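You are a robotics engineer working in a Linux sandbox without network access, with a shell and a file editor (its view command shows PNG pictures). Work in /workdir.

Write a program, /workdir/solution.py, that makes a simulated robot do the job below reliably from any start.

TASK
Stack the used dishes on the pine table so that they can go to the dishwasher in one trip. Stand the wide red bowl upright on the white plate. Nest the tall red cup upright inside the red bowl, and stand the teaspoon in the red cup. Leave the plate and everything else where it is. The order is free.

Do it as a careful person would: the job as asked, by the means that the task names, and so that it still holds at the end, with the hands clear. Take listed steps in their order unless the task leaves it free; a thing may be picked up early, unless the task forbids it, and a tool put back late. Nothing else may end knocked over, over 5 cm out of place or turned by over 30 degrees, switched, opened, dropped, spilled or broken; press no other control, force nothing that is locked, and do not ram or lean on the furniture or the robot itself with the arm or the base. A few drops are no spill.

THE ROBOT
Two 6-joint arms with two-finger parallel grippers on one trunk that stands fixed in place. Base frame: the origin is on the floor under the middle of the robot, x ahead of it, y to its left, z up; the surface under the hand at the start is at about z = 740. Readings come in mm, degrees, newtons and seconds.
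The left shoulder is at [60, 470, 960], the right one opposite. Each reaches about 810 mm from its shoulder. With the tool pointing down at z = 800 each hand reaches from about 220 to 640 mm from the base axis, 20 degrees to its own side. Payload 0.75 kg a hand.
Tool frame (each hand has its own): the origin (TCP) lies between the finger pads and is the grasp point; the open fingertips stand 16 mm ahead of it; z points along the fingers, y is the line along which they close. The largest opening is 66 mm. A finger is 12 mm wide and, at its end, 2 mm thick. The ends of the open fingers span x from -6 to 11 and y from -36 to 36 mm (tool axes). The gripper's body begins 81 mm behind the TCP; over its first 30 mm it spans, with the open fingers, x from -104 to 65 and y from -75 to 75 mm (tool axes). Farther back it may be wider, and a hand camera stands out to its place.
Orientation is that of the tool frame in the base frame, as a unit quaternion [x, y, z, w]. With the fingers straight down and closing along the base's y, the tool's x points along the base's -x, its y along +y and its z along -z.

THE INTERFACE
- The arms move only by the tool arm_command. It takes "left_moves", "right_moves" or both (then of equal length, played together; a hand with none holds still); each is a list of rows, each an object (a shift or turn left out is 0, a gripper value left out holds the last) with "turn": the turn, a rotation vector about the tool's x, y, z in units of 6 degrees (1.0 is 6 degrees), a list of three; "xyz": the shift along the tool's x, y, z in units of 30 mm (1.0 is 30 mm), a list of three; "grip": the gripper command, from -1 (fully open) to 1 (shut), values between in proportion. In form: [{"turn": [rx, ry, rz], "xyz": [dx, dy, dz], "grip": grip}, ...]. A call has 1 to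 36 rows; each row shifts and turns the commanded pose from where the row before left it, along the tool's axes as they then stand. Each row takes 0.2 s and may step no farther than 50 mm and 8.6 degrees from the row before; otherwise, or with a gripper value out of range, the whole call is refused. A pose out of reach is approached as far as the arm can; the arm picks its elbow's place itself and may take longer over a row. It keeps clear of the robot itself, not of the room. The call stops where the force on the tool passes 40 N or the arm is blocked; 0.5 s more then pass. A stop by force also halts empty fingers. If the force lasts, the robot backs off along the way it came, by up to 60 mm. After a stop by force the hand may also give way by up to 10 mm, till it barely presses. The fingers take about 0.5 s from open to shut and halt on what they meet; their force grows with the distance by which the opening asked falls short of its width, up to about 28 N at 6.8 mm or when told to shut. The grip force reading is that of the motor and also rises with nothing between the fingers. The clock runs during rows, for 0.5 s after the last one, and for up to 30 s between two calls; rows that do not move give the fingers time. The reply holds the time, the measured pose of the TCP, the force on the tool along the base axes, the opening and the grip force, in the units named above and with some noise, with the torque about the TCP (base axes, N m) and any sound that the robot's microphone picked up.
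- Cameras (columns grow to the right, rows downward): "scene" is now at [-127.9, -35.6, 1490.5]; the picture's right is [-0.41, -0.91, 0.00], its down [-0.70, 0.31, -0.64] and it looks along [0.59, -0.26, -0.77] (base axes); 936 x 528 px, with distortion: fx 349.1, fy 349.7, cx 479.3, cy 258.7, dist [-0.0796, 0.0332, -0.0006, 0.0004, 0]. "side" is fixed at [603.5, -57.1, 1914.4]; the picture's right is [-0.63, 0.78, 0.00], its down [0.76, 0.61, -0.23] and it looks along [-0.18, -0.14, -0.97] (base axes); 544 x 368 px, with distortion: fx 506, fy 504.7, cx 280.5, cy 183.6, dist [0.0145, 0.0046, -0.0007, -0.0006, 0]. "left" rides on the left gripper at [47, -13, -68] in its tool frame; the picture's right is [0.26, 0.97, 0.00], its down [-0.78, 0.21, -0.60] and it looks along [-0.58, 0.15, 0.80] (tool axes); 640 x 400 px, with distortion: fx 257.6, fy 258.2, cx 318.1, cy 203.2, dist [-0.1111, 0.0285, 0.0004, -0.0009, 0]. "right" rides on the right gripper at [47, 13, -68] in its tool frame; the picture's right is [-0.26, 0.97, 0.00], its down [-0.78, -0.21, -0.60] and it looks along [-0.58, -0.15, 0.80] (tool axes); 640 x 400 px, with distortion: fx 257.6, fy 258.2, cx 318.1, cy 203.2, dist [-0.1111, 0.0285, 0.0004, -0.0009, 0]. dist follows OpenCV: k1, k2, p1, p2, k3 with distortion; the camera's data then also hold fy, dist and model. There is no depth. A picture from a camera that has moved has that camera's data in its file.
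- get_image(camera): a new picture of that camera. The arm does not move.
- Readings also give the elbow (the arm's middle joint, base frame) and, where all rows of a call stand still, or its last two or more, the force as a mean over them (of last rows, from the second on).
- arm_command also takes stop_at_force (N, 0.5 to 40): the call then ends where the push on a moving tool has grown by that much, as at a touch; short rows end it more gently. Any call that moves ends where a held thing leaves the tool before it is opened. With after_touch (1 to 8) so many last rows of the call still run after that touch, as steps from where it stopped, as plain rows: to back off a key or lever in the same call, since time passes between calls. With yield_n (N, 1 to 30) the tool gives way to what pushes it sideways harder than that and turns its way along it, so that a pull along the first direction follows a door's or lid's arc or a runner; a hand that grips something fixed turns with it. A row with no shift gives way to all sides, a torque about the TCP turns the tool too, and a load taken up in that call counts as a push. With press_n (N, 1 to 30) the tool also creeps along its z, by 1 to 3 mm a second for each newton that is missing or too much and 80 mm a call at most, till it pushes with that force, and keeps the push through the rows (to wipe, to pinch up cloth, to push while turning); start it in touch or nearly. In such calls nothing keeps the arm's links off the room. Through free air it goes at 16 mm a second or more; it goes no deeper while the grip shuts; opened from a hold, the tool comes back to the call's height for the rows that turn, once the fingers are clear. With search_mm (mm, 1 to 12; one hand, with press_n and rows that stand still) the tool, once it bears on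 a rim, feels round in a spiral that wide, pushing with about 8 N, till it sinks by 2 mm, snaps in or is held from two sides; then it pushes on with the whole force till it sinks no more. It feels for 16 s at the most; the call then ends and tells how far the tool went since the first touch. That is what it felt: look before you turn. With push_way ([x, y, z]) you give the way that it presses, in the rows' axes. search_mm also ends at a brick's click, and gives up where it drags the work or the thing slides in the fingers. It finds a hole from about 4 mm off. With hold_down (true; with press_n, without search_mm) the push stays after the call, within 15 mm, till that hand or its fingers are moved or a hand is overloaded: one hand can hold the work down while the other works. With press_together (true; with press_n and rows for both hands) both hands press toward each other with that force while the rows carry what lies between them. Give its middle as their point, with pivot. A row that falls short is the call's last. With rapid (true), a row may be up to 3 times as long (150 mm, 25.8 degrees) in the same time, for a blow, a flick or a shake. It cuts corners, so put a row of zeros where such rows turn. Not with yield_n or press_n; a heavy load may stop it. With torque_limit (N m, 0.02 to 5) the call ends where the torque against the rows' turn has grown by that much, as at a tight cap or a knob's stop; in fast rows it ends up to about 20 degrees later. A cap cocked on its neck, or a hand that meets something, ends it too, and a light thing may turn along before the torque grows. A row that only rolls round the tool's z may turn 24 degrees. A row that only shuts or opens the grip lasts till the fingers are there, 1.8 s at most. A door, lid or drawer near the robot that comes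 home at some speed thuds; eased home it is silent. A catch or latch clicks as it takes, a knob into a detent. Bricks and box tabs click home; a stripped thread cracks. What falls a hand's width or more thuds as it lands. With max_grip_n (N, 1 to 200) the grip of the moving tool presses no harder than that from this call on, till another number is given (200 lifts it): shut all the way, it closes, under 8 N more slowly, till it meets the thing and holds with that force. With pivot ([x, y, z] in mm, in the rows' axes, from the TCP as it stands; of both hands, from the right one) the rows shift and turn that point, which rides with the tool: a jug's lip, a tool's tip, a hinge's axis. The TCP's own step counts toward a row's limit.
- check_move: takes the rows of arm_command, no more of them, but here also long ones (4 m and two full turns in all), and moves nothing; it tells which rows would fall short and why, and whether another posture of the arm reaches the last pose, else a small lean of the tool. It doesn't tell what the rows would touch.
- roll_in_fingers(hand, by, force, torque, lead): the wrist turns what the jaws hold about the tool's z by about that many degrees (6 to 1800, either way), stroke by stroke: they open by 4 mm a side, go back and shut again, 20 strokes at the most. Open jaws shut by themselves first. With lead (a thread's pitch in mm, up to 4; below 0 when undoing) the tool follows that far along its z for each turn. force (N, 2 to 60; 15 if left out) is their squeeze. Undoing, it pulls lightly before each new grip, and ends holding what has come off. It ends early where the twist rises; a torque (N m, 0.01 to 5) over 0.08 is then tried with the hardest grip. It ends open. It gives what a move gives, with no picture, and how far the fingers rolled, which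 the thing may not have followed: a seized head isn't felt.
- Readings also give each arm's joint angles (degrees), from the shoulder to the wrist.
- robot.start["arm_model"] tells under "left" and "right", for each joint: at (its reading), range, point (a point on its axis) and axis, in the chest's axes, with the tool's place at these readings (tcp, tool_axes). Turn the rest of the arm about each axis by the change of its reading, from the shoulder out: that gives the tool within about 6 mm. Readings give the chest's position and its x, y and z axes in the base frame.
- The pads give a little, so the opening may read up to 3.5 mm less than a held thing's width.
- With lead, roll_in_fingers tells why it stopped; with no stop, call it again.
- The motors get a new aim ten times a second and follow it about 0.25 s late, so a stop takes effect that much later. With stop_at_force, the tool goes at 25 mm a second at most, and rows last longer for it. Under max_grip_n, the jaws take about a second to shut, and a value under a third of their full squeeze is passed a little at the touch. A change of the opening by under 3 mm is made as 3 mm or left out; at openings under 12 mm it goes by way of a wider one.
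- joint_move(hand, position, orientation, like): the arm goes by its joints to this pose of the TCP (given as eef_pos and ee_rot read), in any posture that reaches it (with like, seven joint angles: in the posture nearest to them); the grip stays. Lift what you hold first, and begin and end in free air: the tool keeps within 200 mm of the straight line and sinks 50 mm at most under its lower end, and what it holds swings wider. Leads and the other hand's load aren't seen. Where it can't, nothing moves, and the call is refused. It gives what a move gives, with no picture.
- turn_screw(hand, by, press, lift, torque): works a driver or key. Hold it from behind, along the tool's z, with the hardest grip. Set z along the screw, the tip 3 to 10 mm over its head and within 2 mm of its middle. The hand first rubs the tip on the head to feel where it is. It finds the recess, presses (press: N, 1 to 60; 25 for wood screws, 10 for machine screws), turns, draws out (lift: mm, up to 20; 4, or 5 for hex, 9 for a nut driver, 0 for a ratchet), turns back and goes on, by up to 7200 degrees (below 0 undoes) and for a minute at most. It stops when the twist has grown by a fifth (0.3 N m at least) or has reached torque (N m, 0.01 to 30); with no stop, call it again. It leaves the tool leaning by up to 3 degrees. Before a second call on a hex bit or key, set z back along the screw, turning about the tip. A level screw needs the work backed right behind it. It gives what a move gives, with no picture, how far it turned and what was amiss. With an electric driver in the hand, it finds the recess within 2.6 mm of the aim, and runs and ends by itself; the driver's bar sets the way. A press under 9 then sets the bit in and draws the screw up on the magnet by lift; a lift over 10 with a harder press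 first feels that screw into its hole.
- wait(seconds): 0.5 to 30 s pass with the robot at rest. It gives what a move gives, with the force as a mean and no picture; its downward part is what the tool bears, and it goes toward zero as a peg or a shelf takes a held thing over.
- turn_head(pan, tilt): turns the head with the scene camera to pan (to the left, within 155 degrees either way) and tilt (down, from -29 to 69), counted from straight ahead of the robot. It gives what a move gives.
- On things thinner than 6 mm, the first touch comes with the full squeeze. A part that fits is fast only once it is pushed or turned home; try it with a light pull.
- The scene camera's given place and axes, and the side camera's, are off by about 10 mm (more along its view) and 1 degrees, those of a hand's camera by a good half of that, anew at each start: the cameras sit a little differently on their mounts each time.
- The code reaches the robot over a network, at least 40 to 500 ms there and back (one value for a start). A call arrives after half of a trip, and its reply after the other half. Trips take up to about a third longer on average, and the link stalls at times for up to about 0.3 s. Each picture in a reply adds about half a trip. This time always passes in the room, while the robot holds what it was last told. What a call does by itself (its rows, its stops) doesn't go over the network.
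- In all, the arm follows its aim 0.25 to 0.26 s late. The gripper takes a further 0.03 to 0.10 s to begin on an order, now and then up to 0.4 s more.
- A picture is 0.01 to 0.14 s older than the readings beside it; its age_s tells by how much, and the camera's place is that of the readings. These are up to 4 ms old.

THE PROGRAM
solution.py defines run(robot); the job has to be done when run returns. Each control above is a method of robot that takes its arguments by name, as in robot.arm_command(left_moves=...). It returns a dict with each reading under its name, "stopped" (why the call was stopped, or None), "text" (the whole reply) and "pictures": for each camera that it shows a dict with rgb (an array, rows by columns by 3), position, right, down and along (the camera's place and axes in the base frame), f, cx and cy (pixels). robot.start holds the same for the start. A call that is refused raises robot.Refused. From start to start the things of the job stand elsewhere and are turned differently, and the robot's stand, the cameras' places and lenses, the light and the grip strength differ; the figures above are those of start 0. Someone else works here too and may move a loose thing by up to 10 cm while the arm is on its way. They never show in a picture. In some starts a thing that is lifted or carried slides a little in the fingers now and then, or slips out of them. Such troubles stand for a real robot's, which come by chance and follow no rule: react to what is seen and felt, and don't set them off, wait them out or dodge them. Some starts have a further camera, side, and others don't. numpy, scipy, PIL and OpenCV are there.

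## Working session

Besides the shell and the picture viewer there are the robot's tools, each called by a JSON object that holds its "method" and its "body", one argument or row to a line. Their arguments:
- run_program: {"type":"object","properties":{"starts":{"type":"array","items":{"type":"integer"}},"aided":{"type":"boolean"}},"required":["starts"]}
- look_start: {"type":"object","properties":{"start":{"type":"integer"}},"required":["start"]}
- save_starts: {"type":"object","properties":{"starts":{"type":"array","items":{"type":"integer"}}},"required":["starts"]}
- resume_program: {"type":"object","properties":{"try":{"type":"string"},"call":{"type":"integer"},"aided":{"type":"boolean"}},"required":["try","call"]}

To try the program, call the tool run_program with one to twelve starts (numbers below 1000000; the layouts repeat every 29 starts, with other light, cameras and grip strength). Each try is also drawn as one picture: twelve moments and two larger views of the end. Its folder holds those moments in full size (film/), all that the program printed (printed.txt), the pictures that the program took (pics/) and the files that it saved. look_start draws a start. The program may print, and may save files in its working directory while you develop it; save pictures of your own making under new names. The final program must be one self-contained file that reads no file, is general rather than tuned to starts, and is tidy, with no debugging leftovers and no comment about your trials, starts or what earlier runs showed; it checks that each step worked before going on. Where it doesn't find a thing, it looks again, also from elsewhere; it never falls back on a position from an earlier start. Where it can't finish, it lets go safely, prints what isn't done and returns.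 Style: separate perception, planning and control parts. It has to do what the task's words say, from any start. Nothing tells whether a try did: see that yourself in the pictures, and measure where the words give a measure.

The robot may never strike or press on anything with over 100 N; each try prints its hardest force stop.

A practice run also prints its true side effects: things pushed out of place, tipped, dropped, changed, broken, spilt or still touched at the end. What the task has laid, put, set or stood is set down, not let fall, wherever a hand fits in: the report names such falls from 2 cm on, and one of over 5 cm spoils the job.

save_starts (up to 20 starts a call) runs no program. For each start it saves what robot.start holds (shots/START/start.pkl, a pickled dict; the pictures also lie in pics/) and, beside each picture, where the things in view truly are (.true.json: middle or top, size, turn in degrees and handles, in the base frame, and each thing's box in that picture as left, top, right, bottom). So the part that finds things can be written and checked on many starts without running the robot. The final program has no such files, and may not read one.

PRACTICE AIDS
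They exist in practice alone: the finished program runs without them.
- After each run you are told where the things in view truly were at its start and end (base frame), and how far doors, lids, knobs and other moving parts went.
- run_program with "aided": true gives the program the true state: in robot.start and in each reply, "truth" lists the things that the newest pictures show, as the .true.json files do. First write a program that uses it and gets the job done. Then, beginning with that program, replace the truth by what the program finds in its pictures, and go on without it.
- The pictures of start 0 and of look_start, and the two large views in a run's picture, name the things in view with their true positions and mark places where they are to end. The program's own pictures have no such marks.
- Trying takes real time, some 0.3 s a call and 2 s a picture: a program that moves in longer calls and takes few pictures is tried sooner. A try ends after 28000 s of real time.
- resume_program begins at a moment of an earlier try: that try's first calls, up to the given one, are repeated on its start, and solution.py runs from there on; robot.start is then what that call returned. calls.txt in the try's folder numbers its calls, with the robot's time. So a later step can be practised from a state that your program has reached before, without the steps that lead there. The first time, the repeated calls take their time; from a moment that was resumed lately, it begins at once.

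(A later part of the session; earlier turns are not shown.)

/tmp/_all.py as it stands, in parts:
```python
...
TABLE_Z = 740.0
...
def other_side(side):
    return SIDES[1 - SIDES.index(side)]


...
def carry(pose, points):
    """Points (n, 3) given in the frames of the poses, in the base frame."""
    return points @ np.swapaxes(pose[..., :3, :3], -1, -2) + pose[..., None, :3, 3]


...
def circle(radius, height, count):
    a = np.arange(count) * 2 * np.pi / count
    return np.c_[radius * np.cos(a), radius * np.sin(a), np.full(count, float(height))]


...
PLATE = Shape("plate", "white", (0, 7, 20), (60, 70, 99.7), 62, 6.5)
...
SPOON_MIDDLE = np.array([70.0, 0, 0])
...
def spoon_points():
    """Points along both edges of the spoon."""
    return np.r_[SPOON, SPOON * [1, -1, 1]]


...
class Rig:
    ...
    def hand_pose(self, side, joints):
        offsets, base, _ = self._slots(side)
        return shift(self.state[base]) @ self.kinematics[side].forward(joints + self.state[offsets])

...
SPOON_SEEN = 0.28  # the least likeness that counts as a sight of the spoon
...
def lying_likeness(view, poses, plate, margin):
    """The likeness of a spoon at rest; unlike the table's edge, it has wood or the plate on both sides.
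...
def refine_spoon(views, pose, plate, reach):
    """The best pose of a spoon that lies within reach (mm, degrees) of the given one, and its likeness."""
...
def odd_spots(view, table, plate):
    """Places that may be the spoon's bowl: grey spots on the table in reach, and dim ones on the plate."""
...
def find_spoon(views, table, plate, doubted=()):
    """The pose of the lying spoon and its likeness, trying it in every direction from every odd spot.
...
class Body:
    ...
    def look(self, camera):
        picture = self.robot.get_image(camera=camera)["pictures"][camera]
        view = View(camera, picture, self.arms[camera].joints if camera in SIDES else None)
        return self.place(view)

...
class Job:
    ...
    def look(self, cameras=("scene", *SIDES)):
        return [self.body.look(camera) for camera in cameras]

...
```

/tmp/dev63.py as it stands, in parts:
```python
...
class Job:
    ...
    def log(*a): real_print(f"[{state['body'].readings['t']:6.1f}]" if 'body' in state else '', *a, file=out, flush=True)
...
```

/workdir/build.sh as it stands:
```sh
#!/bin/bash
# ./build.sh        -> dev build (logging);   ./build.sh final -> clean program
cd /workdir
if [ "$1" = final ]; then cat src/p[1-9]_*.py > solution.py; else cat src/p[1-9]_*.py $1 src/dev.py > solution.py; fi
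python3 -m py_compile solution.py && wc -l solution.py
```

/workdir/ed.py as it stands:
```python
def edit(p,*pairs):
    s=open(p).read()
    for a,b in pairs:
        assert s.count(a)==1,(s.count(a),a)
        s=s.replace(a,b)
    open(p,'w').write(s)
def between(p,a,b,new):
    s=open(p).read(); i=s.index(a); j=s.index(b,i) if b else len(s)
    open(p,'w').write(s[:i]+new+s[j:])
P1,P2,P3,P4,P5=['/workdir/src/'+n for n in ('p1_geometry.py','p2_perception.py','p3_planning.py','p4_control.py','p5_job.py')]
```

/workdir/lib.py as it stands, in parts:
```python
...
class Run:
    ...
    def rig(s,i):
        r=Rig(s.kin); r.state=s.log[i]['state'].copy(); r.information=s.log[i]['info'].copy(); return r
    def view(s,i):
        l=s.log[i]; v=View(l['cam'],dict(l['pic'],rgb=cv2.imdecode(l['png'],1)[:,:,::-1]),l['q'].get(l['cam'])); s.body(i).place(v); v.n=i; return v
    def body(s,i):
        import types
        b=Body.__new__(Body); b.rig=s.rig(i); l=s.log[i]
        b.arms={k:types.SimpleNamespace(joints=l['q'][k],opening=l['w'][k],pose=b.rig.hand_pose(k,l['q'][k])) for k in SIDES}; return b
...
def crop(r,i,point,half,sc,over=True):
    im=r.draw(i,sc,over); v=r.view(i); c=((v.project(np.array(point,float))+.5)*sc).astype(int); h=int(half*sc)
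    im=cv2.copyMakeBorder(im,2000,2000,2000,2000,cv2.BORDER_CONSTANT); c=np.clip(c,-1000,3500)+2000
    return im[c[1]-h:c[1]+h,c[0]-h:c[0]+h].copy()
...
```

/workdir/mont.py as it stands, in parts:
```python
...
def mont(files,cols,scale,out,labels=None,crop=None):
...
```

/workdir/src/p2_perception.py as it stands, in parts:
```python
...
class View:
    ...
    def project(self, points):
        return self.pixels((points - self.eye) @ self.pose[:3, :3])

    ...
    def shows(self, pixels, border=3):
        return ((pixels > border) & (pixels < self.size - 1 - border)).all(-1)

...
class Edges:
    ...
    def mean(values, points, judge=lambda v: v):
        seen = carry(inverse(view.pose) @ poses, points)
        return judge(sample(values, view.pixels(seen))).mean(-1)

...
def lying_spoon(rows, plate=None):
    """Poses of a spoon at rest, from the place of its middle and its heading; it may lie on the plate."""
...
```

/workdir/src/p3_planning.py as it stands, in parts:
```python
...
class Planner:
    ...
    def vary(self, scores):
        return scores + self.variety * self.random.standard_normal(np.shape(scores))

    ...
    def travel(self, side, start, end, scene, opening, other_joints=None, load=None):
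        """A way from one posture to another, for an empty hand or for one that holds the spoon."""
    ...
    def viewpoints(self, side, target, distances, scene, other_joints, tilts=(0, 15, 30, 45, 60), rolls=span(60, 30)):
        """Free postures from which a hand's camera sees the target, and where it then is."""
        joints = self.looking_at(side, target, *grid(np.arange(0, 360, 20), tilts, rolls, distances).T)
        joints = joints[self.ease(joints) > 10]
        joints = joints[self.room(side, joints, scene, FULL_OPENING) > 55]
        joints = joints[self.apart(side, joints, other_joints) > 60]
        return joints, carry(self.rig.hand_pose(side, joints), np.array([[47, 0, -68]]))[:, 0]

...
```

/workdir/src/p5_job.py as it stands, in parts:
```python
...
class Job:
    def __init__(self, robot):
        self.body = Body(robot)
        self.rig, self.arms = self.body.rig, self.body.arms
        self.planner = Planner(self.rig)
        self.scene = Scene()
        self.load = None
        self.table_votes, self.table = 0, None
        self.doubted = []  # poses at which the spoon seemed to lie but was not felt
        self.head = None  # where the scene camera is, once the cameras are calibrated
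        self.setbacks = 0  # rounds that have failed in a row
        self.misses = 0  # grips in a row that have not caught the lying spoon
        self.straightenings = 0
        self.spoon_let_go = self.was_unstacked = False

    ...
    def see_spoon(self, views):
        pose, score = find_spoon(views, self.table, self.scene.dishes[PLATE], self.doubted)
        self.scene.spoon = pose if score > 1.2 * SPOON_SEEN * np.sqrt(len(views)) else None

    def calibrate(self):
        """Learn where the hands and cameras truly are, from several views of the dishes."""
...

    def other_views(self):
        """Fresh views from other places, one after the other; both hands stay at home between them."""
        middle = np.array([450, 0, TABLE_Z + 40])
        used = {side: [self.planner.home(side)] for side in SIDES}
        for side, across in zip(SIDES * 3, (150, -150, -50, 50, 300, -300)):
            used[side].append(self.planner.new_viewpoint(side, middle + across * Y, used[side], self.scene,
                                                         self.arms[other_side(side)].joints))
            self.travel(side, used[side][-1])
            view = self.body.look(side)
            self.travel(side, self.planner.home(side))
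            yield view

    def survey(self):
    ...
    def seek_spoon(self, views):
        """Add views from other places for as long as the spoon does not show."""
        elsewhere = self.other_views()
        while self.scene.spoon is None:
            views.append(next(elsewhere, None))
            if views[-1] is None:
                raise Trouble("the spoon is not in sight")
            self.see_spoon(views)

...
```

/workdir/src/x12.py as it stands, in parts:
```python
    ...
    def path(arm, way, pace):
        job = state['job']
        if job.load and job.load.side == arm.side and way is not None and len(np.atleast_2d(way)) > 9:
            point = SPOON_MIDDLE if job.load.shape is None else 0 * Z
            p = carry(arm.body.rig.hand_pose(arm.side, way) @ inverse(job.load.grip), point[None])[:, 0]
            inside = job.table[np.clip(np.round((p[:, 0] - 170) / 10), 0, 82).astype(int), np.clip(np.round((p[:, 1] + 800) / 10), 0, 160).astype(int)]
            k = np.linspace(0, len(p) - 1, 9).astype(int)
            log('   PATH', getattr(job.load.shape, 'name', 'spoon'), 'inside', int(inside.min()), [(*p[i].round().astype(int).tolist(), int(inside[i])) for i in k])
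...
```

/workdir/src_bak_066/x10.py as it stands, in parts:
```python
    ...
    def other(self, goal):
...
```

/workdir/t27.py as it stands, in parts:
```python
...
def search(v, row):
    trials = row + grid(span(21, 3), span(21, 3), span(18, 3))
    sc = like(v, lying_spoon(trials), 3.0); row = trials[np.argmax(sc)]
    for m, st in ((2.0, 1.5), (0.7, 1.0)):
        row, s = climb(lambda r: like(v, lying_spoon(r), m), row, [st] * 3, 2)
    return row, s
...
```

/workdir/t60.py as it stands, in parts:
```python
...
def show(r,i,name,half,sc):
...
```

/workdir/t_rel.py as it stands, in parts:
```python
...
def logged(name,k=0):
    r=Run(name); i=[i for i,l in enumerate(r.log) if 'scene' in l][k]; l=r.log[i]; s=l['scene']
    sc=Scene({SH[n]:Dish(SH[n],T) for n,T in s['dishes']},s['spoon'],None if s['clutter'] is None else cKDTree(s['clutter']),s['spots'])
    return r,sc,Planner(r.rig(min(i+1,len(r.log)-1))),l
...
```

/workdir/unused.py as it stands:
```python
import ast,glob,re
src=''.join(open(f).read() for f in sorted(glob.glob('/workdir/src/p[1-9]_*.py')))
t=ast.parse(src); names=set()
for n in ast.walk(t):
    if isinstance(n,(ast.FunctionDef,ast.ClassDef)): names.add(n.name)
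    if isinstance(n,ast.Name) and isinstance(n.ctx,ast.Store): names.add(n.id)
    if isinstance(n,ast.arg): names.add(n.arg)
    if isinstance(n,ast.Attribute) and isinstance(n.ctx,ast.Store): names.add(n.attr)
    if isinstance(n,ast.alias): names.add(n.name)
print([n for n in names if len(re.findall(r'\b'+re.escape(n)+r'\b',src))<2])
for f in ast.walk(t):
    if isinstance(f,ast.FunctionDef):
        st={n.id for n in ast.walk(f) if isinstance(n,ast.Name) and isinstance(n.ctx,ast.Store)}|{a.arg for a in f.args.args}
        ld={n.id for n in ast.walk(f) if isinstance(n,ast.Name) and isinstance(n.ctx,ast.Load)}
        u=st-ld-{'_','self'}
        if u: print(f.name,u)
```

View /workdir/v/a.png

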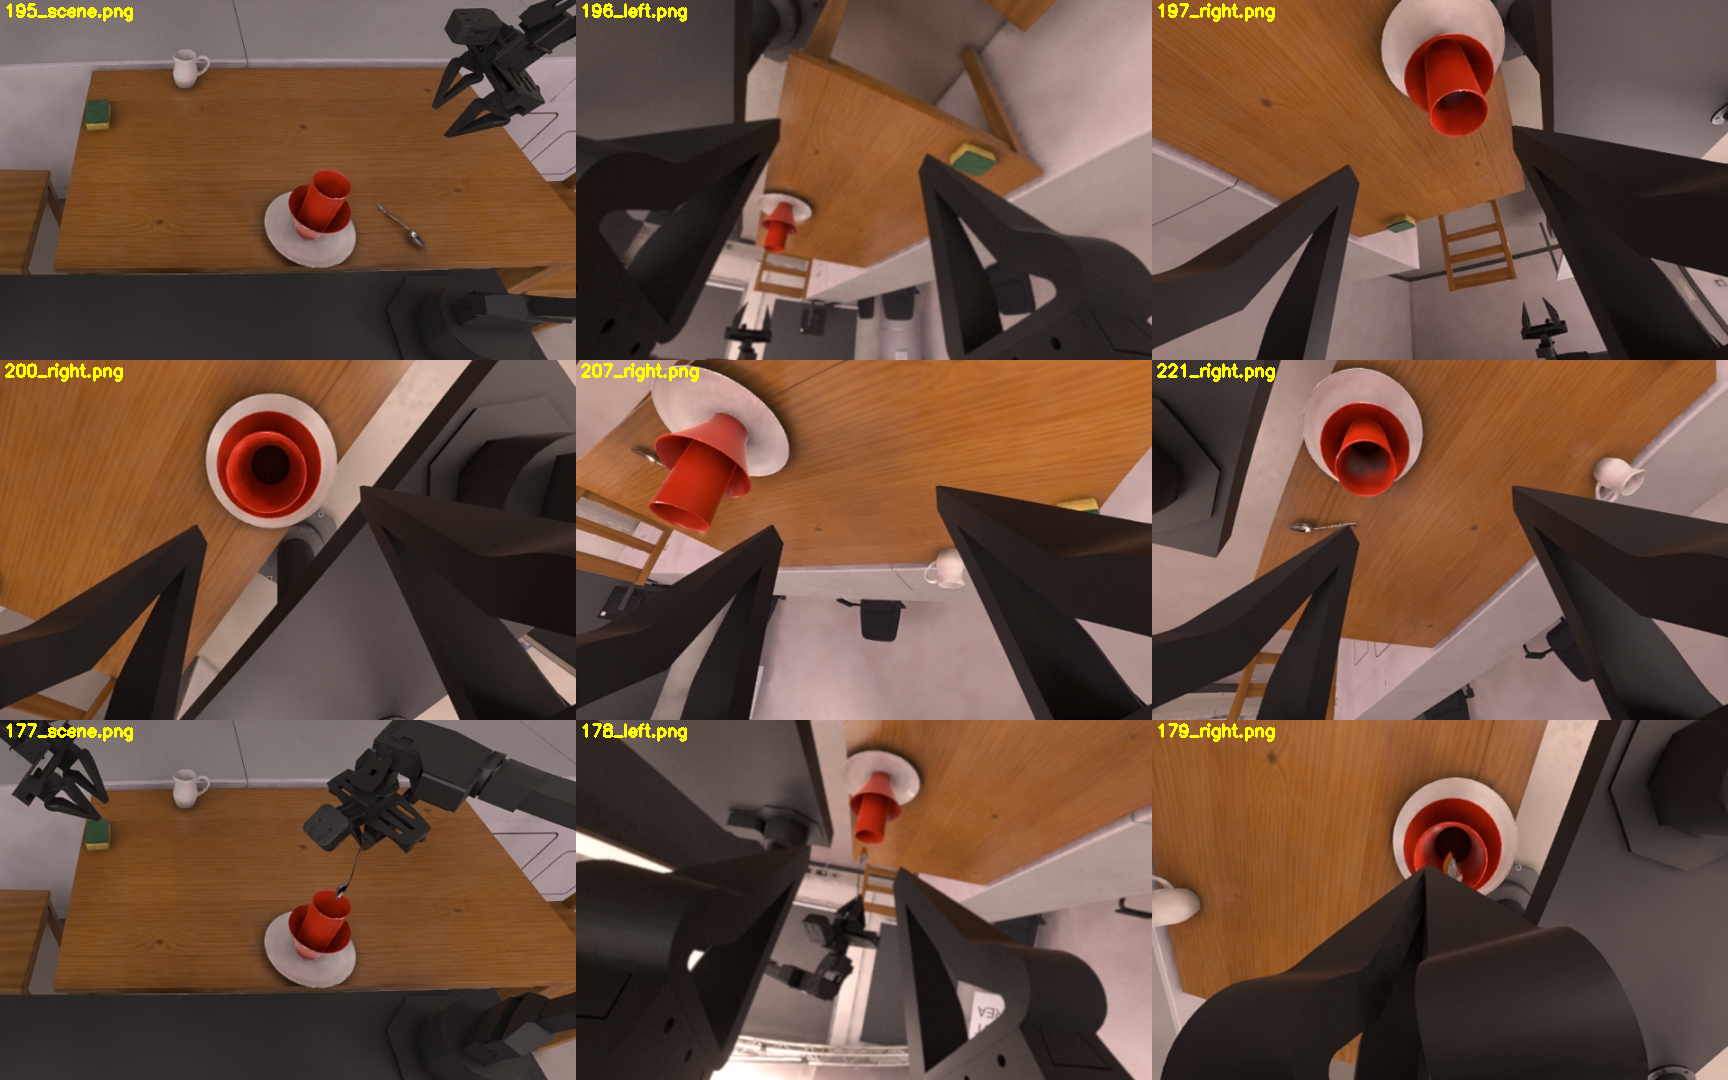

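```bash
cd /workdir && grep -n "def shows" -A 8 src/p2_perception.py; cat > t90.py <<'E'
from lib import *
import re
rows=[];ims=[];labs=[]
dirs=[d for d in sorted(glob.glob('runs/0[4-7]*')) if os.path.exists(d+'/log.pkl') and int(d[5:8])>=55]
tot=0;low=0
for d in dirs:
    lines=[l for l in open(d+'/out.txt') if re.search(r'   spoon \[',l)]
    todo=[]
    for l in lines:
        m=re.search(r"spoon (\[.*?\]) (-?[\d.]+) \[(.*?)\] yaw (-?\d+)",l)
        ids=[int(x[1:]) for x in eval(m.group(1))]; sc=float(m.group(2))
        if len(ids)<3: continue
        tot+=1
        if sc<=.336*np.sqrt(len(ids)):
            low+=1
            if sc>.336: todo.append((ids,sc,[float(x) for x in m.group(3).split()],float(m.group(4))))
    if not todo: continue
    r=Run(d[5:]); cache={}
    for ids,sc,c,yaw in todo[:6]:
        pose=lying_spoon([c[0],c[1],yaw])
        vs=[cache.setdefault(i,None) or cache.__setitem__(i,r.view(i)) or cache[i] for i in ids]
        showing=sum(v.shows(v.project(carry(pose,spoon_points()))).mean() for v in vs)
        new=sc>.336*np.sqrt(max(showing,2))
        print(d[5:],ids[0],len(ids),f'{sc:.2f} showing {showing:.1f}',c,'NEW' if new else '',flush=True)
        if new:
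            r.log[ids[0]]['spoon']=pose; r.log[ids[0]].setdefault('pose',vs[0].pose)
            ims.append(crop(r,ids[0],c,55,2.2)); labs.append(f'{d[5:8]} {d[14:]} {sc:.2f}/{showing:.1f}')
print(tot,low)
if ims: mont(ims[:42],7,1,'v/a.png',labs[:42])
E
timeout 400 python3 t90.py | tail -90
```

```text
65:    def shows(self, pixels, border=3):
66-        return ((pixels > border) & (pixels < self.size - 1 - border)).all(-1)
67-
68-    def mark_robot(self, balls, solids=()):
69-        """Note which pixels the robot may cover, given as balls and as the corners of convex solids."""
70-        mask = np.zeros(self.image.shape[:2], np.uint8)
71-        depths = (balls[:, :3] - self.eye) @ self.pose[:3, 2]
72-        for pixel, depth, radius in zip(self.project(balls[:, :3]), depths, balls[:, 3]):
73-            if depth > 1.5 * radius:
062_start3000 62 3 0.56 showing 3.0 [441.8, -21.6, 758.7] 
062_start48211 111 3 0.55 showing 3.0 [435.5, -6.8, 756.6] 
062_start999983 62 3 0.38 showing 2.0 [232.0, -549.8, 747.0] 
063_start48211 12 3 0.46 showing 3.0 [440.6, -15.1, 759.3] 
063_start48211 54 3 0.55 showing 2.0 [618.6, -625.6, 747.0] NEW
063_start48211 97 3 0.58 showing 3.0 [439.3, -14.8, 756.5] 
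063_start48211 116 3 0.58 showing 3.0 [437.8, -13.3, 756.6] 
063_start48211 119 3 0.53 showing 3.0 [433.5, -20.9, 758.8] 
063_start48211 140 3 0.56 showing 3.0 [437.0, -19.3, 756.7] 
065_start4000 96 3 0.40 showing 3.0 [674.3, 264.5, 747.0] 
065_start4001 90 3 0.51 showing 3.0 [246.7, 46.0, 763.6] 
065_start4002 85 3 0.50 showing 2.0 [643.9, -808.8, 747.0] NEW
065_start4003 104 3 0.52 showing 3.0 [231.9, -32.5, 755.6] 
065_start4007 82 3 0.43 showing 3.0 [731.0, 211.8, 747.0] 
065_start4008 85 3 0.48 showing 3.0 [249.7, -170.8, 759.2] 
065_start4010 85 3 0.43 showing 3.0 [781.5, 375.9, 747.0] 
065_start4011 88 3 0.41 showing 3.0 [249.3, -182.2, 765.8] 
067_start5001 9 3 0.55 showing 3.0 [443.2, -10.5, 757.0] 
067_start5001 9 5 0.59 showing 5.0 [473.8, -69.0, 764.5] 
067_start5001 9 6 0.73 showing 6.0 [440.4, -16.6, 757.9] 
067_start5001 9 7 0.80 showing 7.0 [428.7, -10.1, 759.5] 
068_start5001 65 3 0.57 showing 3.0 [425.6, -8.6, 758.6] 
069_start5001 14 3 0.53 showing 3.0 [441.6, -9.8, 757.0] 
069_start5001 14 5 0.74 showing 4.3 [615.7, 201.3, 747.0] NEW
069_start5001 23 3 0.49 showing 3.0 [439.3, -15.6, 759.4] 
069_start5001 23 5 0.73 showing 4.3 [616.9, 222.6, 747.0] NEW
069_start5001 32 3 0.49 showing 3.0 [437.6, -14.1, 759.4] 
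069_start5001 32 5 0.75 showing 5.0 [538.5, 255.8, 747.0] 
070_start5001 23 3 0.58 showing 3.0 [445.1, 6.9, 755.9] 
071_start5001 12 3 0.55 showing 3.0 [441.9, -10.3, 757.1] 
071_start5001 20 3 0.54 showing 3.0 [441.9, -10.1, 757.2] 
071_start5001 20 5 0.74 showing 5.0 [538.7, 256.0, 747.0] 
071_start5001 20 6 0.80 showing 5.4 [614.6, 203.3, 747.0] NEW
071_start5001 20 7 0.82 showing 6.2 [615.4, 204.1, 747.0] 
071_start5001 20 8 0.85 showing 7.2 [615.4, 204.1, 747.0] 
072_start5000 68 3 0.42 showing 3.0 [297.2, -322.6, 758.7] 
072_start5005 64 3 0.38 showing 3.0 [233.3, -66.3, 755.6] 
072_start5007 64 3 0.42 showing 2.0 [648.8, -822.4, 747.0] 
072_start5008 67 3 0.43 showing 2.0 [648.1, -832.8, 747.0] 
073_start5001 31 3 0.51 showing 3.0 [442.8, -9.3, 756.8] 
077_start5014 87 3 0.50 showing 3.0 [397.3, -38.4, 758.6] 
160 45
```

View /workdir/v/a.png

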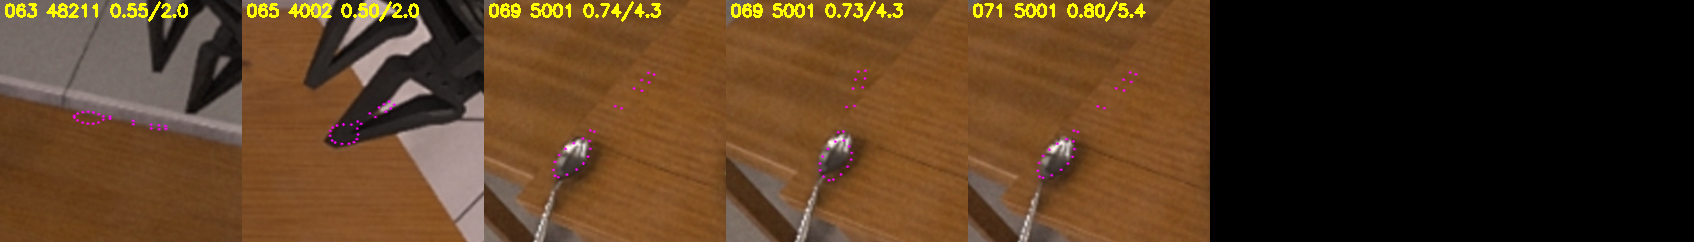

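```bash
cd /workdir && grep -n "" runs/083_start70024/calls.txt | sed -n '160,185p' | cut -d: -f2 | tr '\n' ';'; cat src/x11.py; grep -n "def new_viewpoint" -A 24 src/p3_planning.py
```

```text
160 223.7 s arm_command;161 226.0 s arm_command;162 227.1 s arm_command;163 228.2 s arm_command;164 229.3 s arm_command;165 230.2 s arm_command;166 231.7 s arm_command;167 236.5 s arm_command;168 237.4 s joint_move;169 239.3 s arm_command;170 240.9 s arm_command;171 241.1 s get_image;172 241.4 s get_image;173 241.8 s get_image;174 245.8 s arm_command;175 246.0 s get_image;176 246.3 s get_image;177 249.3 s arm_command;178 254.3 s arm_command;179 254.5 s get_image;180 258.6 s arm_command;181 264.1 s arm_command;182 264.3 s get_image;183 268.4 s arm_command;184 274.0 s arm_command;185 274.2 s get_image;
ROUNDS = 7
def dev_hooks(wrap, log, LOG, state):
    wrap(Job, '__init__', after=lambda r, s, *a: state.update(job=s))
    def path(arm, way, pace):
        job = state['job']
        if job.load and job.load.side == arm.side and way is not None and len(np.atleast_2d(way)) > 9:
            point = SPOON_MIDDLE if job.load.shape is None else 0 * Z
            p = carry(arm.body.rig.hand_pose(arm.side, way) @ inverse(job.load.grip), point[None])[:, 0]
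            inside = job.table[np.clip(np.round((p[:, 0] - 170) / 10), 0, 82).astype(int), np.clip(np.round((p[:, 1] + 800) / 10), 0, 160).astype(int)]
            k = np.linspace(0, len(p) - 1, 9).astype(int)
            log('   PATH', getattr(job.load.shape, 'name', 'spoon'), 'inside', int(inside.min()), [(*p[i].round().astype(int).tolist(), int(inside[i])) for i in k])
    wrap(Arm, 'follow', before=path)
    def surveyed(r, job):
        LOG[-1].update(table=job.table.copy(), votes=job.table_votes.copy(), scene=dict(dishes=[(d.shape.name, d.pose) for d in job.scene.dishes.values()], spoon=job.scene.spoon, spots=job.scene.spots, clutter=None if job.scene.clutter is None else job.scene.clutter.data))
    wrap(Job, 'survey', after=surveyed)
    def taking(job, shape, plan): log('   PLAN', plan.side, 'slant', np.linalg.norm(rotvec_of(plan.tipping)).round(), 'slack', round(plan.slack, 1), job.rig.joints_for(plan.side, job.scene.dishes[shape].pose @ plan.tipping @ plan.grip))
    wrap(Job, 'take_dish', before=taking)
264:    def new_viewpoint(self, side, target, used, scene, other_joints):
265-        """A posture that shows the target and is as unlike the used ones as can be."""
266-        options, _ = self.viewpoints(side, target, (380, 460), scene, other_joints)
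267-        options = options[(np.abs(options[:, 3]) < 70) & (np.abs(options[:, 5]) < 110)
268-                          & (self.rig.hand_pose(side, options)[:, 2, 3] > TABLE_Z + 240)]
269-        if not len(options):
270-            return self.home(side)
271-        novelty = np.linalg.norm((options[:, None] - np.array(used)) * [1, 1, 1, 0.7, 1, 0.3], axis=-1).min(1)
272-        return options[np.argmax(self.vary(novelty))]
273-
274-    def views_into(self, cup, scene):
275-        """For each hand that has one, the posture that best shows the inside of the cup; best first."""
276-        mouth = cup.foot + CUP.height * Z
277-        found = []
278-        for side in SIDES:
279-            options, eyes = self.viewpoints(side, mouth, (160, 190, 220), scene, self.home(other_side(side)),
280-                                            tilts=np.arange(0, 46, 7.5), rolls=span(180, 20))
281-            cost = angle_between(eyes - mouth, Z) + 0.03 * self.vary(np.abs(options - self.home(side))).sum(1)
282-            if len(options):
283-                found.append((cost.min(), side, options[np.argmin(cost)]))
284-        return [(side, joints) for _, side, joints in sorted(found, key=lambda option: option[0])]
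285-
286-    # ---- Dishes ----------------------------------------------------------------------
287-
288-    def dish_transfer(self, dish, foot, scene):
```

```bash
cd /workdir && python3 - <<'E'
from ed import *
edit(P3,('''    def views_into(self, cup, scene):
''','''    def view_onto(self, side, target, scene):
        """The posture nearest to home that shows a place on the table from above."""
        home = self.home(side)
        options, _ = self.viewpoints(side, target, (380, 440), scene, self.home(other_side(side)), tilts=(0, 15, 30))
        return options[np.argmin(self.vary(np.abs(options - home)).sum(1))] if len(options) else home

    def views_into(self, cup, scene):
'''))
edit(P5,('''        self.doubted = []  # poses at which the spoon seemed to lie but was not felt
''','''        self.doubted = []  # poses at which the spoon seemed to lie but was not felt
        self.hint = None  # the place that has looked most like the spoon, even if too little
'''),
('''        self.scene.spoon = pose if score > 1.2 * SPOON_SEEN * np.sqrt(len(views)) else None
''','''        self.scene.spoon = pose if score > 1.2 * SPOON_SEEN * np.sqrt(len(views)) else None
        self.hint = carry(pose, SPOON_MIDDLE[None])[0]
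'''),
('''    def other_views(self):
        """Fresh views from other places, one after the other; both hands stay at home between them."""
''','''    def look_from(self, side, joints):
        """The view from a hand in that posture; the hand then goes home again."""
        self.travel(side, joints)
        view = self.body.look(side)
        self.travel(side, self.planner.home(side))
        return view

    def other_views(self, hint=None):
        """Fresh views from other places, one after the other; the first is of the hinted place, if there is one."""
        if hint is not None:
            side = "left" if hint[1] > 0 else "right"
            yield self.look_from(side, self.planner.view_onto(side, hint, self.scene))
'''),
('''            self.travel(side, used[side][-1])
            view = self.body.look(side)
            self.travel(side, self.planner.home(side))
            yield view
''','''            yield self.look_from(side, used[side][-1])
'''),
('''        """Add views from other places for as long as the spoon does not show."""
        elsewhere = self.other_views()
''','''        """Add views from other places for as long as the spoon does not show."""
        elsewhere = self.other_views(self.hint)
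'''))
E
sed 's/ROUNDS = 7/ROUNDS = 4/' src/x11.py > src/x13.py; ./build.sh src/x13.py; sed -n 1,40p t_rel.py
```

```text
2398 solution.py
from lib import *
def logged(name,k=0):
    r=Run(name); i=[i for i,l in enumerate(r.log) if 'scene' in l][k]; l=r.log[i]; s=l['scene']
    sc=Scene({SH[n]:Dish(SH[n],T) for n,T in s['dishes']},s['spoon'],None if s['clutter'] is None else cKDTree(s['clutter']),s['spots'])
    return r,sc,Planner(r.rig(min(i+1,len(r.log)-1))),l
if __name__=='__main__':
    r,scene,self,l=logged('071_start5001')
    insertions={side:self.insertions(side,scene) for side in SIDES}
    print({s:len(v) for s,v in insertions.items()},len(scene.spots))
    goals = lying_spoon(np.concatenate([np.c_[scene.spots[:, :2], np.full(len(scene.spots), heading)] for heading in range(0, 360, 20)]))
    goals = goals[scene.clearance(as_balls(carry(goals, spoon_points()))) > 35]
    onward = np.zeros(len(goals))
    for side, grip in product(SIDES, neck_grips(NECK, [-15, 0], [0])):
        if insertions[other_side(side)]:
            onward = np.maximum(onward, np.minimum(self.table_merit(side, goals @ grip, scene), 18))
    print(len(goals),(onward>8).sum()); goals=goals[onward>8]
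    for hold in (NECK,THROAT):
      for side in SIDES:
        for merit,grip in self.picks(side,scene,FETCHING_GRIPS,hold):
            m=self.table_merit(side,goals@grip,scene)
            print(hold,side,round(merit,1),carry(grip,PINCH[None])[0],grip[:3,2].round(2).tolist(),(m>0).sum())
    print(self.spoon_relocation(scene,insertions,THROAT),self.spoon_relocation(scene,insertions,NECK))
    im=cv2.resize(np.dstack([0*l['table'],(l['table']>0)*70,np.clip(l['votes'][0]*12,0,160)]).astype(np.uint8),None,fx=7,fy=7,interpolation=cv2.INTER_NEAREST)
    px=lambda p:(int((p[1]+800)/10*7+3),int((p[0]-170)/10*7+3))
    for p in scene.clutter.data: cv2.circle(im,px(p),2,(255,0,0),-1)
    for p in scene.spots: cv2.circle(im,px(p),2,(0,255,255),-1)
    for p in carry(scene.spoon,spoon_points()): cv2.circle(im,px(p),1,(255,255,255),-1)
    cv2.circle(im,px(scene.dishes[PLATE].foot),70,(255,255,255),1)
    cv2.imwrite('v/a.png',im)
```

{"method": "resume_program", "body": {
  "try": "runs/083_start70024",
  "call": 170
}}

```text
start 70024: the program ran to its end; ended at 632 s after 192 calls; force stops 0; side effects: none; picture: runs/084_start70024/film.png
truly, at the start (base frame, mm): red bowl middle [580.0, -147.0, 785.0], turned 132.0 degrees; side plate middle [321.0, -305.0, 750.0], turned 94.0 degrees; red cup middle [501.0, -423.0, 813.0], turned -155.0 degrees; teaspoon middle [363.0, 46.0, 747.0], turned 42.0 degrees
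truly, at the end (base frame, mm): red bowl middle [405.0, 15.0, 785.0], turned -6.0 degrees; side plate middle [321.0, -305.0, 750.0], turned 94.0 degrees; red cup middle [286.0, -67.0, 813.0], turned -155.0 degrees; teaspoon middle [332.0, -522.0, 747.0], turned -154.0 degrees
Trying again: the spoon is not in sight
Trying again: the spoon is not in sight
Trying again: the spoon does not lie as it seemed to
Not done: standing the bowl on the plate; nesting the cup upright in the bowl; standing the spoon in the cup.
```

```bash
cd /workdir && grep -E "spoon \[|PRINT|TROUBLE|look_from|within|survey" runs/084_start70024/out.txt | cut -c1-170; cat > t91.py <<'E'
from t_rel import *
r,scene,self,l=logged('084_start70024')
i=[i for i,l in enumerate(r.log) if 'scene' in l][0]
vs=[r.view(k) for k in (i-2,i-1,i)]
plate=scene.dishes[PLATE]
true=lying_spoon([332,-522,-154]); true2=lying_spoon([332,-522,26])
for t in (true,true2):
    p,s=refine_spoon(vs,t,plate,21); print(carry(p,SPOON_MIDDLE[None])[0],np.degrees(np.arctan2(p[1,0],p[0,0])),s,[lying_likeness(v,p[None],plate,.7) for v in vs])
sp=odd_spots(vs[0],l['table'],plate); print(sp[:,:2].round().tolist())
im=cv2.resize(np.dstack([np.clip(l['votes'][1]*40,0,160),(l['table']>0)*70,np.clip(l['votes'][0]*40,0,160)]).astype(np.uint8),None,fx=6,fy=6,interpolation=cv2.INTER_NEAREST)
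px=lambda p:(int((p[1]+800)/10*6+3),int((p[0]-170)/10*6+3))
for p in carry(true,spoon_points()): cv2.circle(im,px(p),1,(255,255,255),-1)
cv2.circle(im,px(plate.foot),60,(255,255,255),1)
cv2.imwrite('v/a.png',im)
E
python3 t91.py
```

```text
[ 270.4] survey
[ 270.4]    spoon ['s9', 'l10', 'r11'] 0.46 [ 328.6 -532.7  747. ] yaw -154 z 742
[ 279.2]    within ['r13'] 0.0 off axis 6
[ 279.2]    spoon ['s9', 'l10', 'r11', 'r13'] 0.67 [ 407.2 -368.2  756.6] yaw 86 z 742
[ 279.2] look_from right
[ 283.3]    spoon ['s9', 'l10', 'r11', 'r13', 'r14'] 0.73 [ 407.9 -366.2  756.6] yaw 87 z 742
[ 283.3] look_from left
[ 293.1]    spoon ['s9', 'l10', 'r11', 'r13', 'r14', 'l15'] 0.73 [ 407.9 -366.2  756.6] yaw 87 z 742
[ 293.1] look_from right
[ 303.9]    spoon ['s9', 'l10', 'r11', 'r13', 'r14', 'l15', 'r16'] 0.77 [750.6 188.5 747. ] yaw -160 z 742
[ 303.9] look_from left
[ 314.0]    spoon ['s9', 'l10', 'r11', 'r13', 'r14', 'l15', 'r16', 'l17'] 0.92 [872.5 197.5 747. ] yaw -11 z 742
[ 314.0] look_from right
[ 324.7]    spoon ['s9', 'l10', 'r11', 'r13', 'r14', 'l15', 'r16', 'l17', 'r18'] 0.85 [749.7 188.6 747. ] yaw -160 z 742
[ 324.7] look_from left
[ 338.2]    spoon ['s9', 'l10', 'r11', 'r13', 'r14', 'l15', 'r16', 'l17', 'r18', 'l19'] 0.90 [749.6 187.9 747. ] yaw -161 z 742
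[ 338.2] look_from right
[ 348.5]    spoon ['s9', 'l10', 'r11', 'r13', 'r14', 'l15', 'r16', 'l17', 'r18', 'l19', 'r20'] 0.90 [749.6 187.9 747. ] yaw -161 z 742
[ 348.5] TROUBLE the spoon is not in sight
[ 348.5] PRINT Trying again: the spoon is not in sight
[ 348.5] survey
[ 348.5]    spoon ['s21', 'l22', 'r23'] 0.47 [ 328.9 -533.5  747. ] yaw -154 z 742
[ 364.0]    within ['r25'] 0.0 off axis 6
[ 364.0]    spoon ['s21', 'l22', 'r23', 'r25'] 0.63 [ 407.2 -371.1  756.5] yaw 86 z 742
[ 364.0] look_from right
[ 368.3]    spoon ['s21', 'l22', 'r23', 'r25', 'r26'] 0.67 [ 404.2 -362.4  760.2] yaw 80 z 751
[ 368.3] look_from left
[ 378.4]    spoon ['s21', 'l22', 'r23', 'r25', 'r26', 'l27'] 0.74 [744.2 182.8 747. ] yaw -162 z 742
[ 378.4] look_from right
[ 389.4]    spoon ['s21', 'l22', 'r23', 'r25', 'r26', 'l27', 'r28'] 0.82 [861.4 195.2 747. ] yaw -14 z 742
[ 389.4] look_from left
[ 399.4]    spoon ['s21', 'l22', 'r23', 'r25', 'r26', 'l27', 'r28', 'l29'] 0.82 [744.7 182.3 747. ] yaw -161 z 742
[ 399.4] look_from right
[ 410.5]    spoon ['s21', 'l22', 'r23', 'r25', 'r26', 'l27', 'r28', 'l29', 'r30'] 0.90 [747.8 183.  747. ] yaw -162 z 742
[ 410.5] look_from left
[ 424.0]    spoon ['s21', 'l22', 'r23', 'r25', 'r26', 'l27', 'r28', 'l29', 'r30', 'l31'] 0.96 [744.4 181.5 747. ] yaw -162 z 742
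[ 424.0] look_from right
[ 434.8]    spoon ['s21', 'l22', 'r23', 'r25', 'r26', 'l27', 'r28', 'l29', 'r30', 'l31', 'r32'] 0.96 [744.4 181.5 747. ] yaw -163 z 742
[ 434.8] TROUBLE the spoon is not in sight
[ 434.8] PRINT Trying again: the spoon is not in sight
[ 434.8] survey
[ 434.8]    spoon ['s33', 'l34', 'r35'] 0.47 [ 330.5 -533.2  747. ] yaw -154 z 742
[ 450.6]    within ['r37'] 0.0 off axis 9
[ 450.6]    spoon ['s33', 'l34', 'r35', 'r37'] 0.57 [ 399.3 -366.1  761. ] yaw 77 z 754
[ 450.6] look_from right
[ 455.0]    spoon ['s33', 'l34', 'r35', 'r37', 'r38'] 0.73 [651.2 207.3 747. ] yaw -21 z 742
[ 455.0] look_from left
[ 465.7]    spoon ['s33', 'l34', 'r35', 'r37', 'r38', 'l39'] 0.73 [752.5 180.  747. ] yaw -171 z 742
[ 465.7] look_from right
[ 477.4]    spoon ['s33', 'l34', 'r35', 'r37', 'r38', 'l39', 'r40'] 0.82 [751.7 180.5 747. ] yaw -172 z 742
[ 477.4] look_from left
[ 488.0]    spoon ['s33', 'l34', 'r35', 'r37', 'r38', 'l39', 'r40', 'l41'] 0.82 [751.7 180.5 747. ] yaw -172 z 742
[ 488.0] look_from right
[ 498.0]    spoon ['s33', 'l34', 'r35', 'r37', 'r38', 'l39', 'r40', 'l41', 'r42'] 1.15 [649.5 209.8 747. ] yaw -19 z 742
[ 510.2]    spoon ['l43'] 0.00 [631.5 213.3 747. ] yaw -29 z 742
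[ 510.2] TROUBLE the spoon does not lie as it seemed to
[ 510.2] PRINT Trying again: the spoon does not lie as it seemed to
[ 514.6] survey
[ 514.6]    spoon ['s44', 'l45', 'r46'] 0.47 [ 329.9 -534.   747. ] yaw -153 z 742
[ 522.4]    within ['r48'] 0.0 off axis 9
[ 522.4]    spoon ['s44', 'l45', 'r46', 'r48'] 0.59 [ 405.2 -370.1  758. ] yaw 83 z 746
[ 574.4] survey
[ 574.4]    spoon ['s62', 'l63', 'r64'] 0.46 [ 326.4 -528.7  747. ] yaw -154 z 742
[ 628.9] survey
[ 628.9]    spoon ['s78', 'l79', 'r80'] 0.52 [ 383.8 -392.   757.1] yaw 64 z 743
[ 628.9] PRINT Not done: standing the bowl on the plate; nesting the cup upright in the bowl; standing the spoon in the cup.
[ 326.8 -531.   740. ] -154.0 0.4550747727525645 [array([0.5]), array([0.]), array([0.])]
[ 330.5 -531.2  740. ] 29.000000000000004 0.2742283581274337 [array([0.3]), array([0.]), array([0.])]
[[283.0, -551.0], [403.0, -267.0], [639.0, -800.0], [371.0, 265.0], [627.0, -783.0], [451.0, 257.0], [319.0, -407.0], [775.0, 181.0], [199.0, -675.0], [703.0, 177.0], [371.0, -503.0], [211.0, 33.0], [215.0, 101.0], [211.0, -91.0], [211.0, -11.0], [303.0, -299.0], [319.0, -363.0], [363.0, -287.0], [990.0, 773.0], [990.0, 777.0]]
```

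View /workdir/v/a.png

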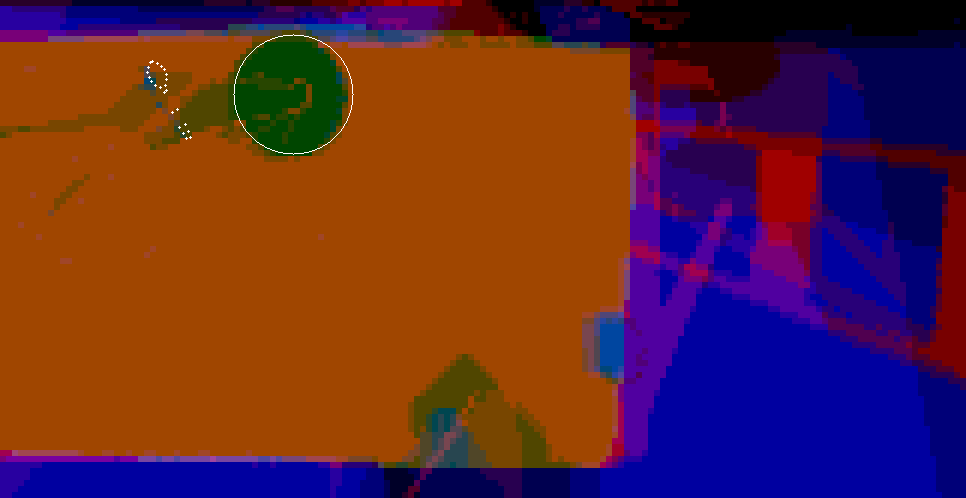

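```bash
cd /workdir && cp src_bak_079/p5_job.py src_bak_079/p3_planning.py src/ && python3 - <<'E'
from ed import *
edit(P3,('''    def views_into(self, cup, scene):
''','''    def view_onto(self, side, target, scene):
        """The posture nearest to home that shows a place on the table from above."""
        home = self.home(side)
        options, _ = self.viewpoints(side, target, (380, 440), scene, self.home(other_side(side)), tilts=(0, 15, 30))
        options = options[self.rig.hand_pose(side, options)[:, 2, 3] > TABLE_Z + 240]
        return options[np.argmin(self.vary(np.abs(options - home)).sum(1))] if len(options) else home

    def views_into(self, cup, scene):
'''))
edit(P5,
('''    def other_views(self):
        """Fresh views from other places, one after the other; both hands stay at home between them."""
''','''    def look_from(self, side, joints):
        """The view from a hand in that posture; the hand then goes home again."""
        self.travel(side, joints)
        view = self.body.look(side)
        self.travel(side, self.planner.home(side))
        return view

    def other_views(self):
        """Fresh views from other places, one after the other."""
'''),
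('''            self.travel(side, used[side][-1])
            view = self.body.look(side)
            self.travel(side, self.planner.home(side))
            yield view
''','''            yield self.look_from(side, used[side][-1])
'''),
('''        """Add views from other places for as long as the spoon does not show."""
        elsewhere = self.other_views()
''','''        """Until the spoon shows, look closely at what is most like it to the head's camera, then from all round."""
        tried, elsewhere = [], self.other_views()
        while self.scene.spoon is None and len(tried) < 2:
            tried.append(find_spoon(views[:1], self.table, self.scene.dishes[PLATE], self.doubted + 3 * tried)[0])
            place = carry(tried[-1], SPOON_MIDDLE[None])[0]
            side = "left" if place[1] > 0 else "right"
            self.see_spoon(views + [self.look_from(side, self.planner.view_onto(side, place, self.scene))])
'''))
E
cat > t92.py <<'E'
from t_rel import *
r,scene,self,l=logged('084_start70024')
i=[i for i,l in enumerate(r.log) if 'scene' in l][0]
v=r.view(i-2); tried=[]
for k in range(3):
    p,s=find_spoon([v],l['table'],scene.dishes[PLATE],3*tried); tried.append(p); c=carry(p,SPOON_MIDDLE[None])[0]
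    side='left' if c[1]>0 else 'right'; j=self.view_onto(side,c,scene)
    print(c,round(s,2),side,j,self.rig.hand_pose(side,j)[:3,3])
for x in (220,350,500,700,900):
  for y in (-800,-550,-300,0.1,300,500):
    side='left' if y>0 else 'right'; j=self.view_onto(side,np.array([x,y,740.]),scene); h=self.home(side)
    print((x,y),'home' if np.allclose(j,h) else self.rig.hand_pose(side,j)[:3,3].round(), self.travel(side,h,j+.01,scene,66,self.home(other_side(side))) is not None,end=' | ')
  print()
E
python3 t92.py; ./build.sh src/x13.py
```

```text
[ 326.7 -531.1  740. ] 0.46 right [-28.9 -26.4 109.2  -0.4  96.1 -89.5] [ 250.2 -584.6 1088.6]
[ 648.6 -815.8  740. ] 0.27 right [-46.4   4.1 100.1  17.6  49.1 -95.7] [ 404.3 -783.7 1003.6]
[ 330.5 -531.4  740. ] 0.27 right [-28.5 -25.7 108.8  -0.4  95.9 -89.1] [ 253.9 -584.8 1088.6]
(220, -800) [ 149. -780. 1032.] True | (220, -550) [ 161. -642. 1020.] True | (220, -300) [ 288. -453.  990.] True | (220, 0.1) [ 309.  234. 1000.] True | (220, 300) [288. 453. 990.] True | (220, 500) [ 234.  608. 1020.] True | 
(350, -800) [ 178. -746. 1053.] True | (350, -550) [ 273. -603. 1089.] True | (350, -300) [ 299. -453. 1063.] True | (350, 0.1) [ 354.  251. 1000.] True | (350, 300) [ 299.  453. 1063.] True | (350, 500) [ 284.  566. 1089.] True | 
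(500, -800) [ 320. -808. 1053.] True | (500, -550) [ 334. -619. 1053.] True | (500, -300) [ 431. -462. 1055.] True | (500, 0.1) [ 418.  237. 1000.] True | (500, 300) [ 431.  462. 1055.] True | (500, 500) [ 334.  569. 1053.] True | 
(700, -800) [ 456. -768. 1004.] True | (700, -550) [ 459. -603. 1004.] True | (700, -300) [ 492. -432. 1004.] True | (700, 0.1) [579. 225. 995.] True | (700, 300) [ 492.  432. 1004.] True | (700, 500) [ 459.  553. 1004.] True | 
(900, -800) home True | (900, -550) [ 659. -603. 1004.] True | (900, -300) [ 663. -395.  995.] True | (900, 0.1) home True | (900, 300) [663. 395. 995.] True | (900, 500) [ 659.  553. 1004.] True | 
2399 solution.py
```

{"method": "resume_program", "body": {
  "try": "runs/083_start70024",
  "call": 170
}}

```text
start 70024: the program ran to its end; ended at 426 s after 118 calls; force stops 0; side effects: none; picture: runs/085_start70024/film.png
truly, at the start (base frame, mm): red bowl middle [580.0, -147.0, 785.0], turned 132.0 degrees; side plate middle [321.0, -305.0, 750.0], turned 94.0 degrees; red cup middle [501.0, -423.0, 813.0], turned -155.0 degrees; teaspoon middle [363.0, 46.0, 747.0], turned 42.0 degrees
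truly, at the end (base frame, mm): red bowl middle [322.0, -305.0, 791.0], turned 74.0 degrees; side plate middle [321.0, -305.0, 750.0], turned 94.0 degrees; red cup middle [322.0, -305.0, 839.0], turned -156.0 degrees; teaspoon middle [325.0, -317.0, 839.0], turned 100.0 degrees
Done: the bowl is on the plate, the cup in the bowl and the spoon in the cup.
```

```bash
cd /workdir && grep -E "spoon \[|look_from" runs/085_start70024/out.txt | cut -c1-120 | head -6; ./build.sh final && awk 'length>120' solution.py; python3 unused.py; cp -r src src_bak_086; cp solution.py final_086.py; diff final_079.py solution.py; grep -nE "open\(|pickle|truth|imwrite|start ?[0-9]" solution.py
```

```text
[ 270.7]    spoon ['s9', 'l10', 'r11'] 0.45 [ 329.4 -531.5  747. ] yaw -154 z 742
[ 279.6]    spoon ['s9', 'l10', 'r11', 'r13'] 0.62 [ 407.7 -370.   756.6] yaw 87 z 742
[ 279.6]    spoon ['s9'] 0.45 [ 329.2 -531.4  747. ] yaw -154 z 742
[ 279.6] look_from right
[ 284.9]    spoon ['s9', 'l10', 'r11', 'r13', 'r14'] 0.91 [ 328.5 -533.7  747. ] yaw -155 z 742
[ 290.6]    spoon ['r15'] 0.63 [ 323.8 -534.2  747. ] yaw -154 z 742
2311 solution.py
['run', 'numpy']
1321a1322,1328
>     def view_onto(self, side, target, scene):
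>         """The posture nearest to home that shows a place on the table from above."""
>         home = self.home(side)
>         options, _ = self.viewpoints(side, target, (380, 440), scene, self.home(other_side(side)), tilts=(0, 15, 30))
>         options = options[self.rig.hand_pose(side, options)[:, 2, 3] > TABLE_Z + 240]
>         return options[np.argmin(self.vary(np.abs(options - home)).sum(1))] if len(options) else home
> 
1978a1986,1992
>     def look_from(self, side, joints):
>         """The view from a hand in that posture; the hand then goes home again."""
>         self.travel(side, joints)
>         view = self.body.look(side)
>         self.travel(side, self.planner.home(side))
>         return view
> 
1980c1994
<         """Fresh views from other places, one after the other; both hands stay at home between them."""
---
>         """Fresh views from other places, one after the other."""
1986,1989c2000
<             self.travel(side, used[side][-1])
<             view = self.body.look(side)
<             self.travel(side, self.planner.home(side))
<             yield view
---
>             yield self.look_from(side, used[side][-1])
2008,2009c2019,2025
<         """Add views from other places for as long as the spoon does not show."""
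<         elsewhere = self.other_views()
---
>         """Until the spoon shows, look closely at what is most like it to the head's camera, then from all round."""
>         tried, elsewhere = [], self.other_views()
>         while self.scene.spoon is None and len(tried) < 2:
>             tried.append(find_spoon(views[:1], self.table, self.scene.dishes[PLATE], self.doubted + 3 * tried)[0])
>             place = carry(tried[-1], SPOON_MIDDLE[None])[0]
>             side = "left" if place[1] > 0 else "right"
>             self.see_spoon(views + [self.look_from(side, self.planner.view_onto(side, place, self.scene))])
```

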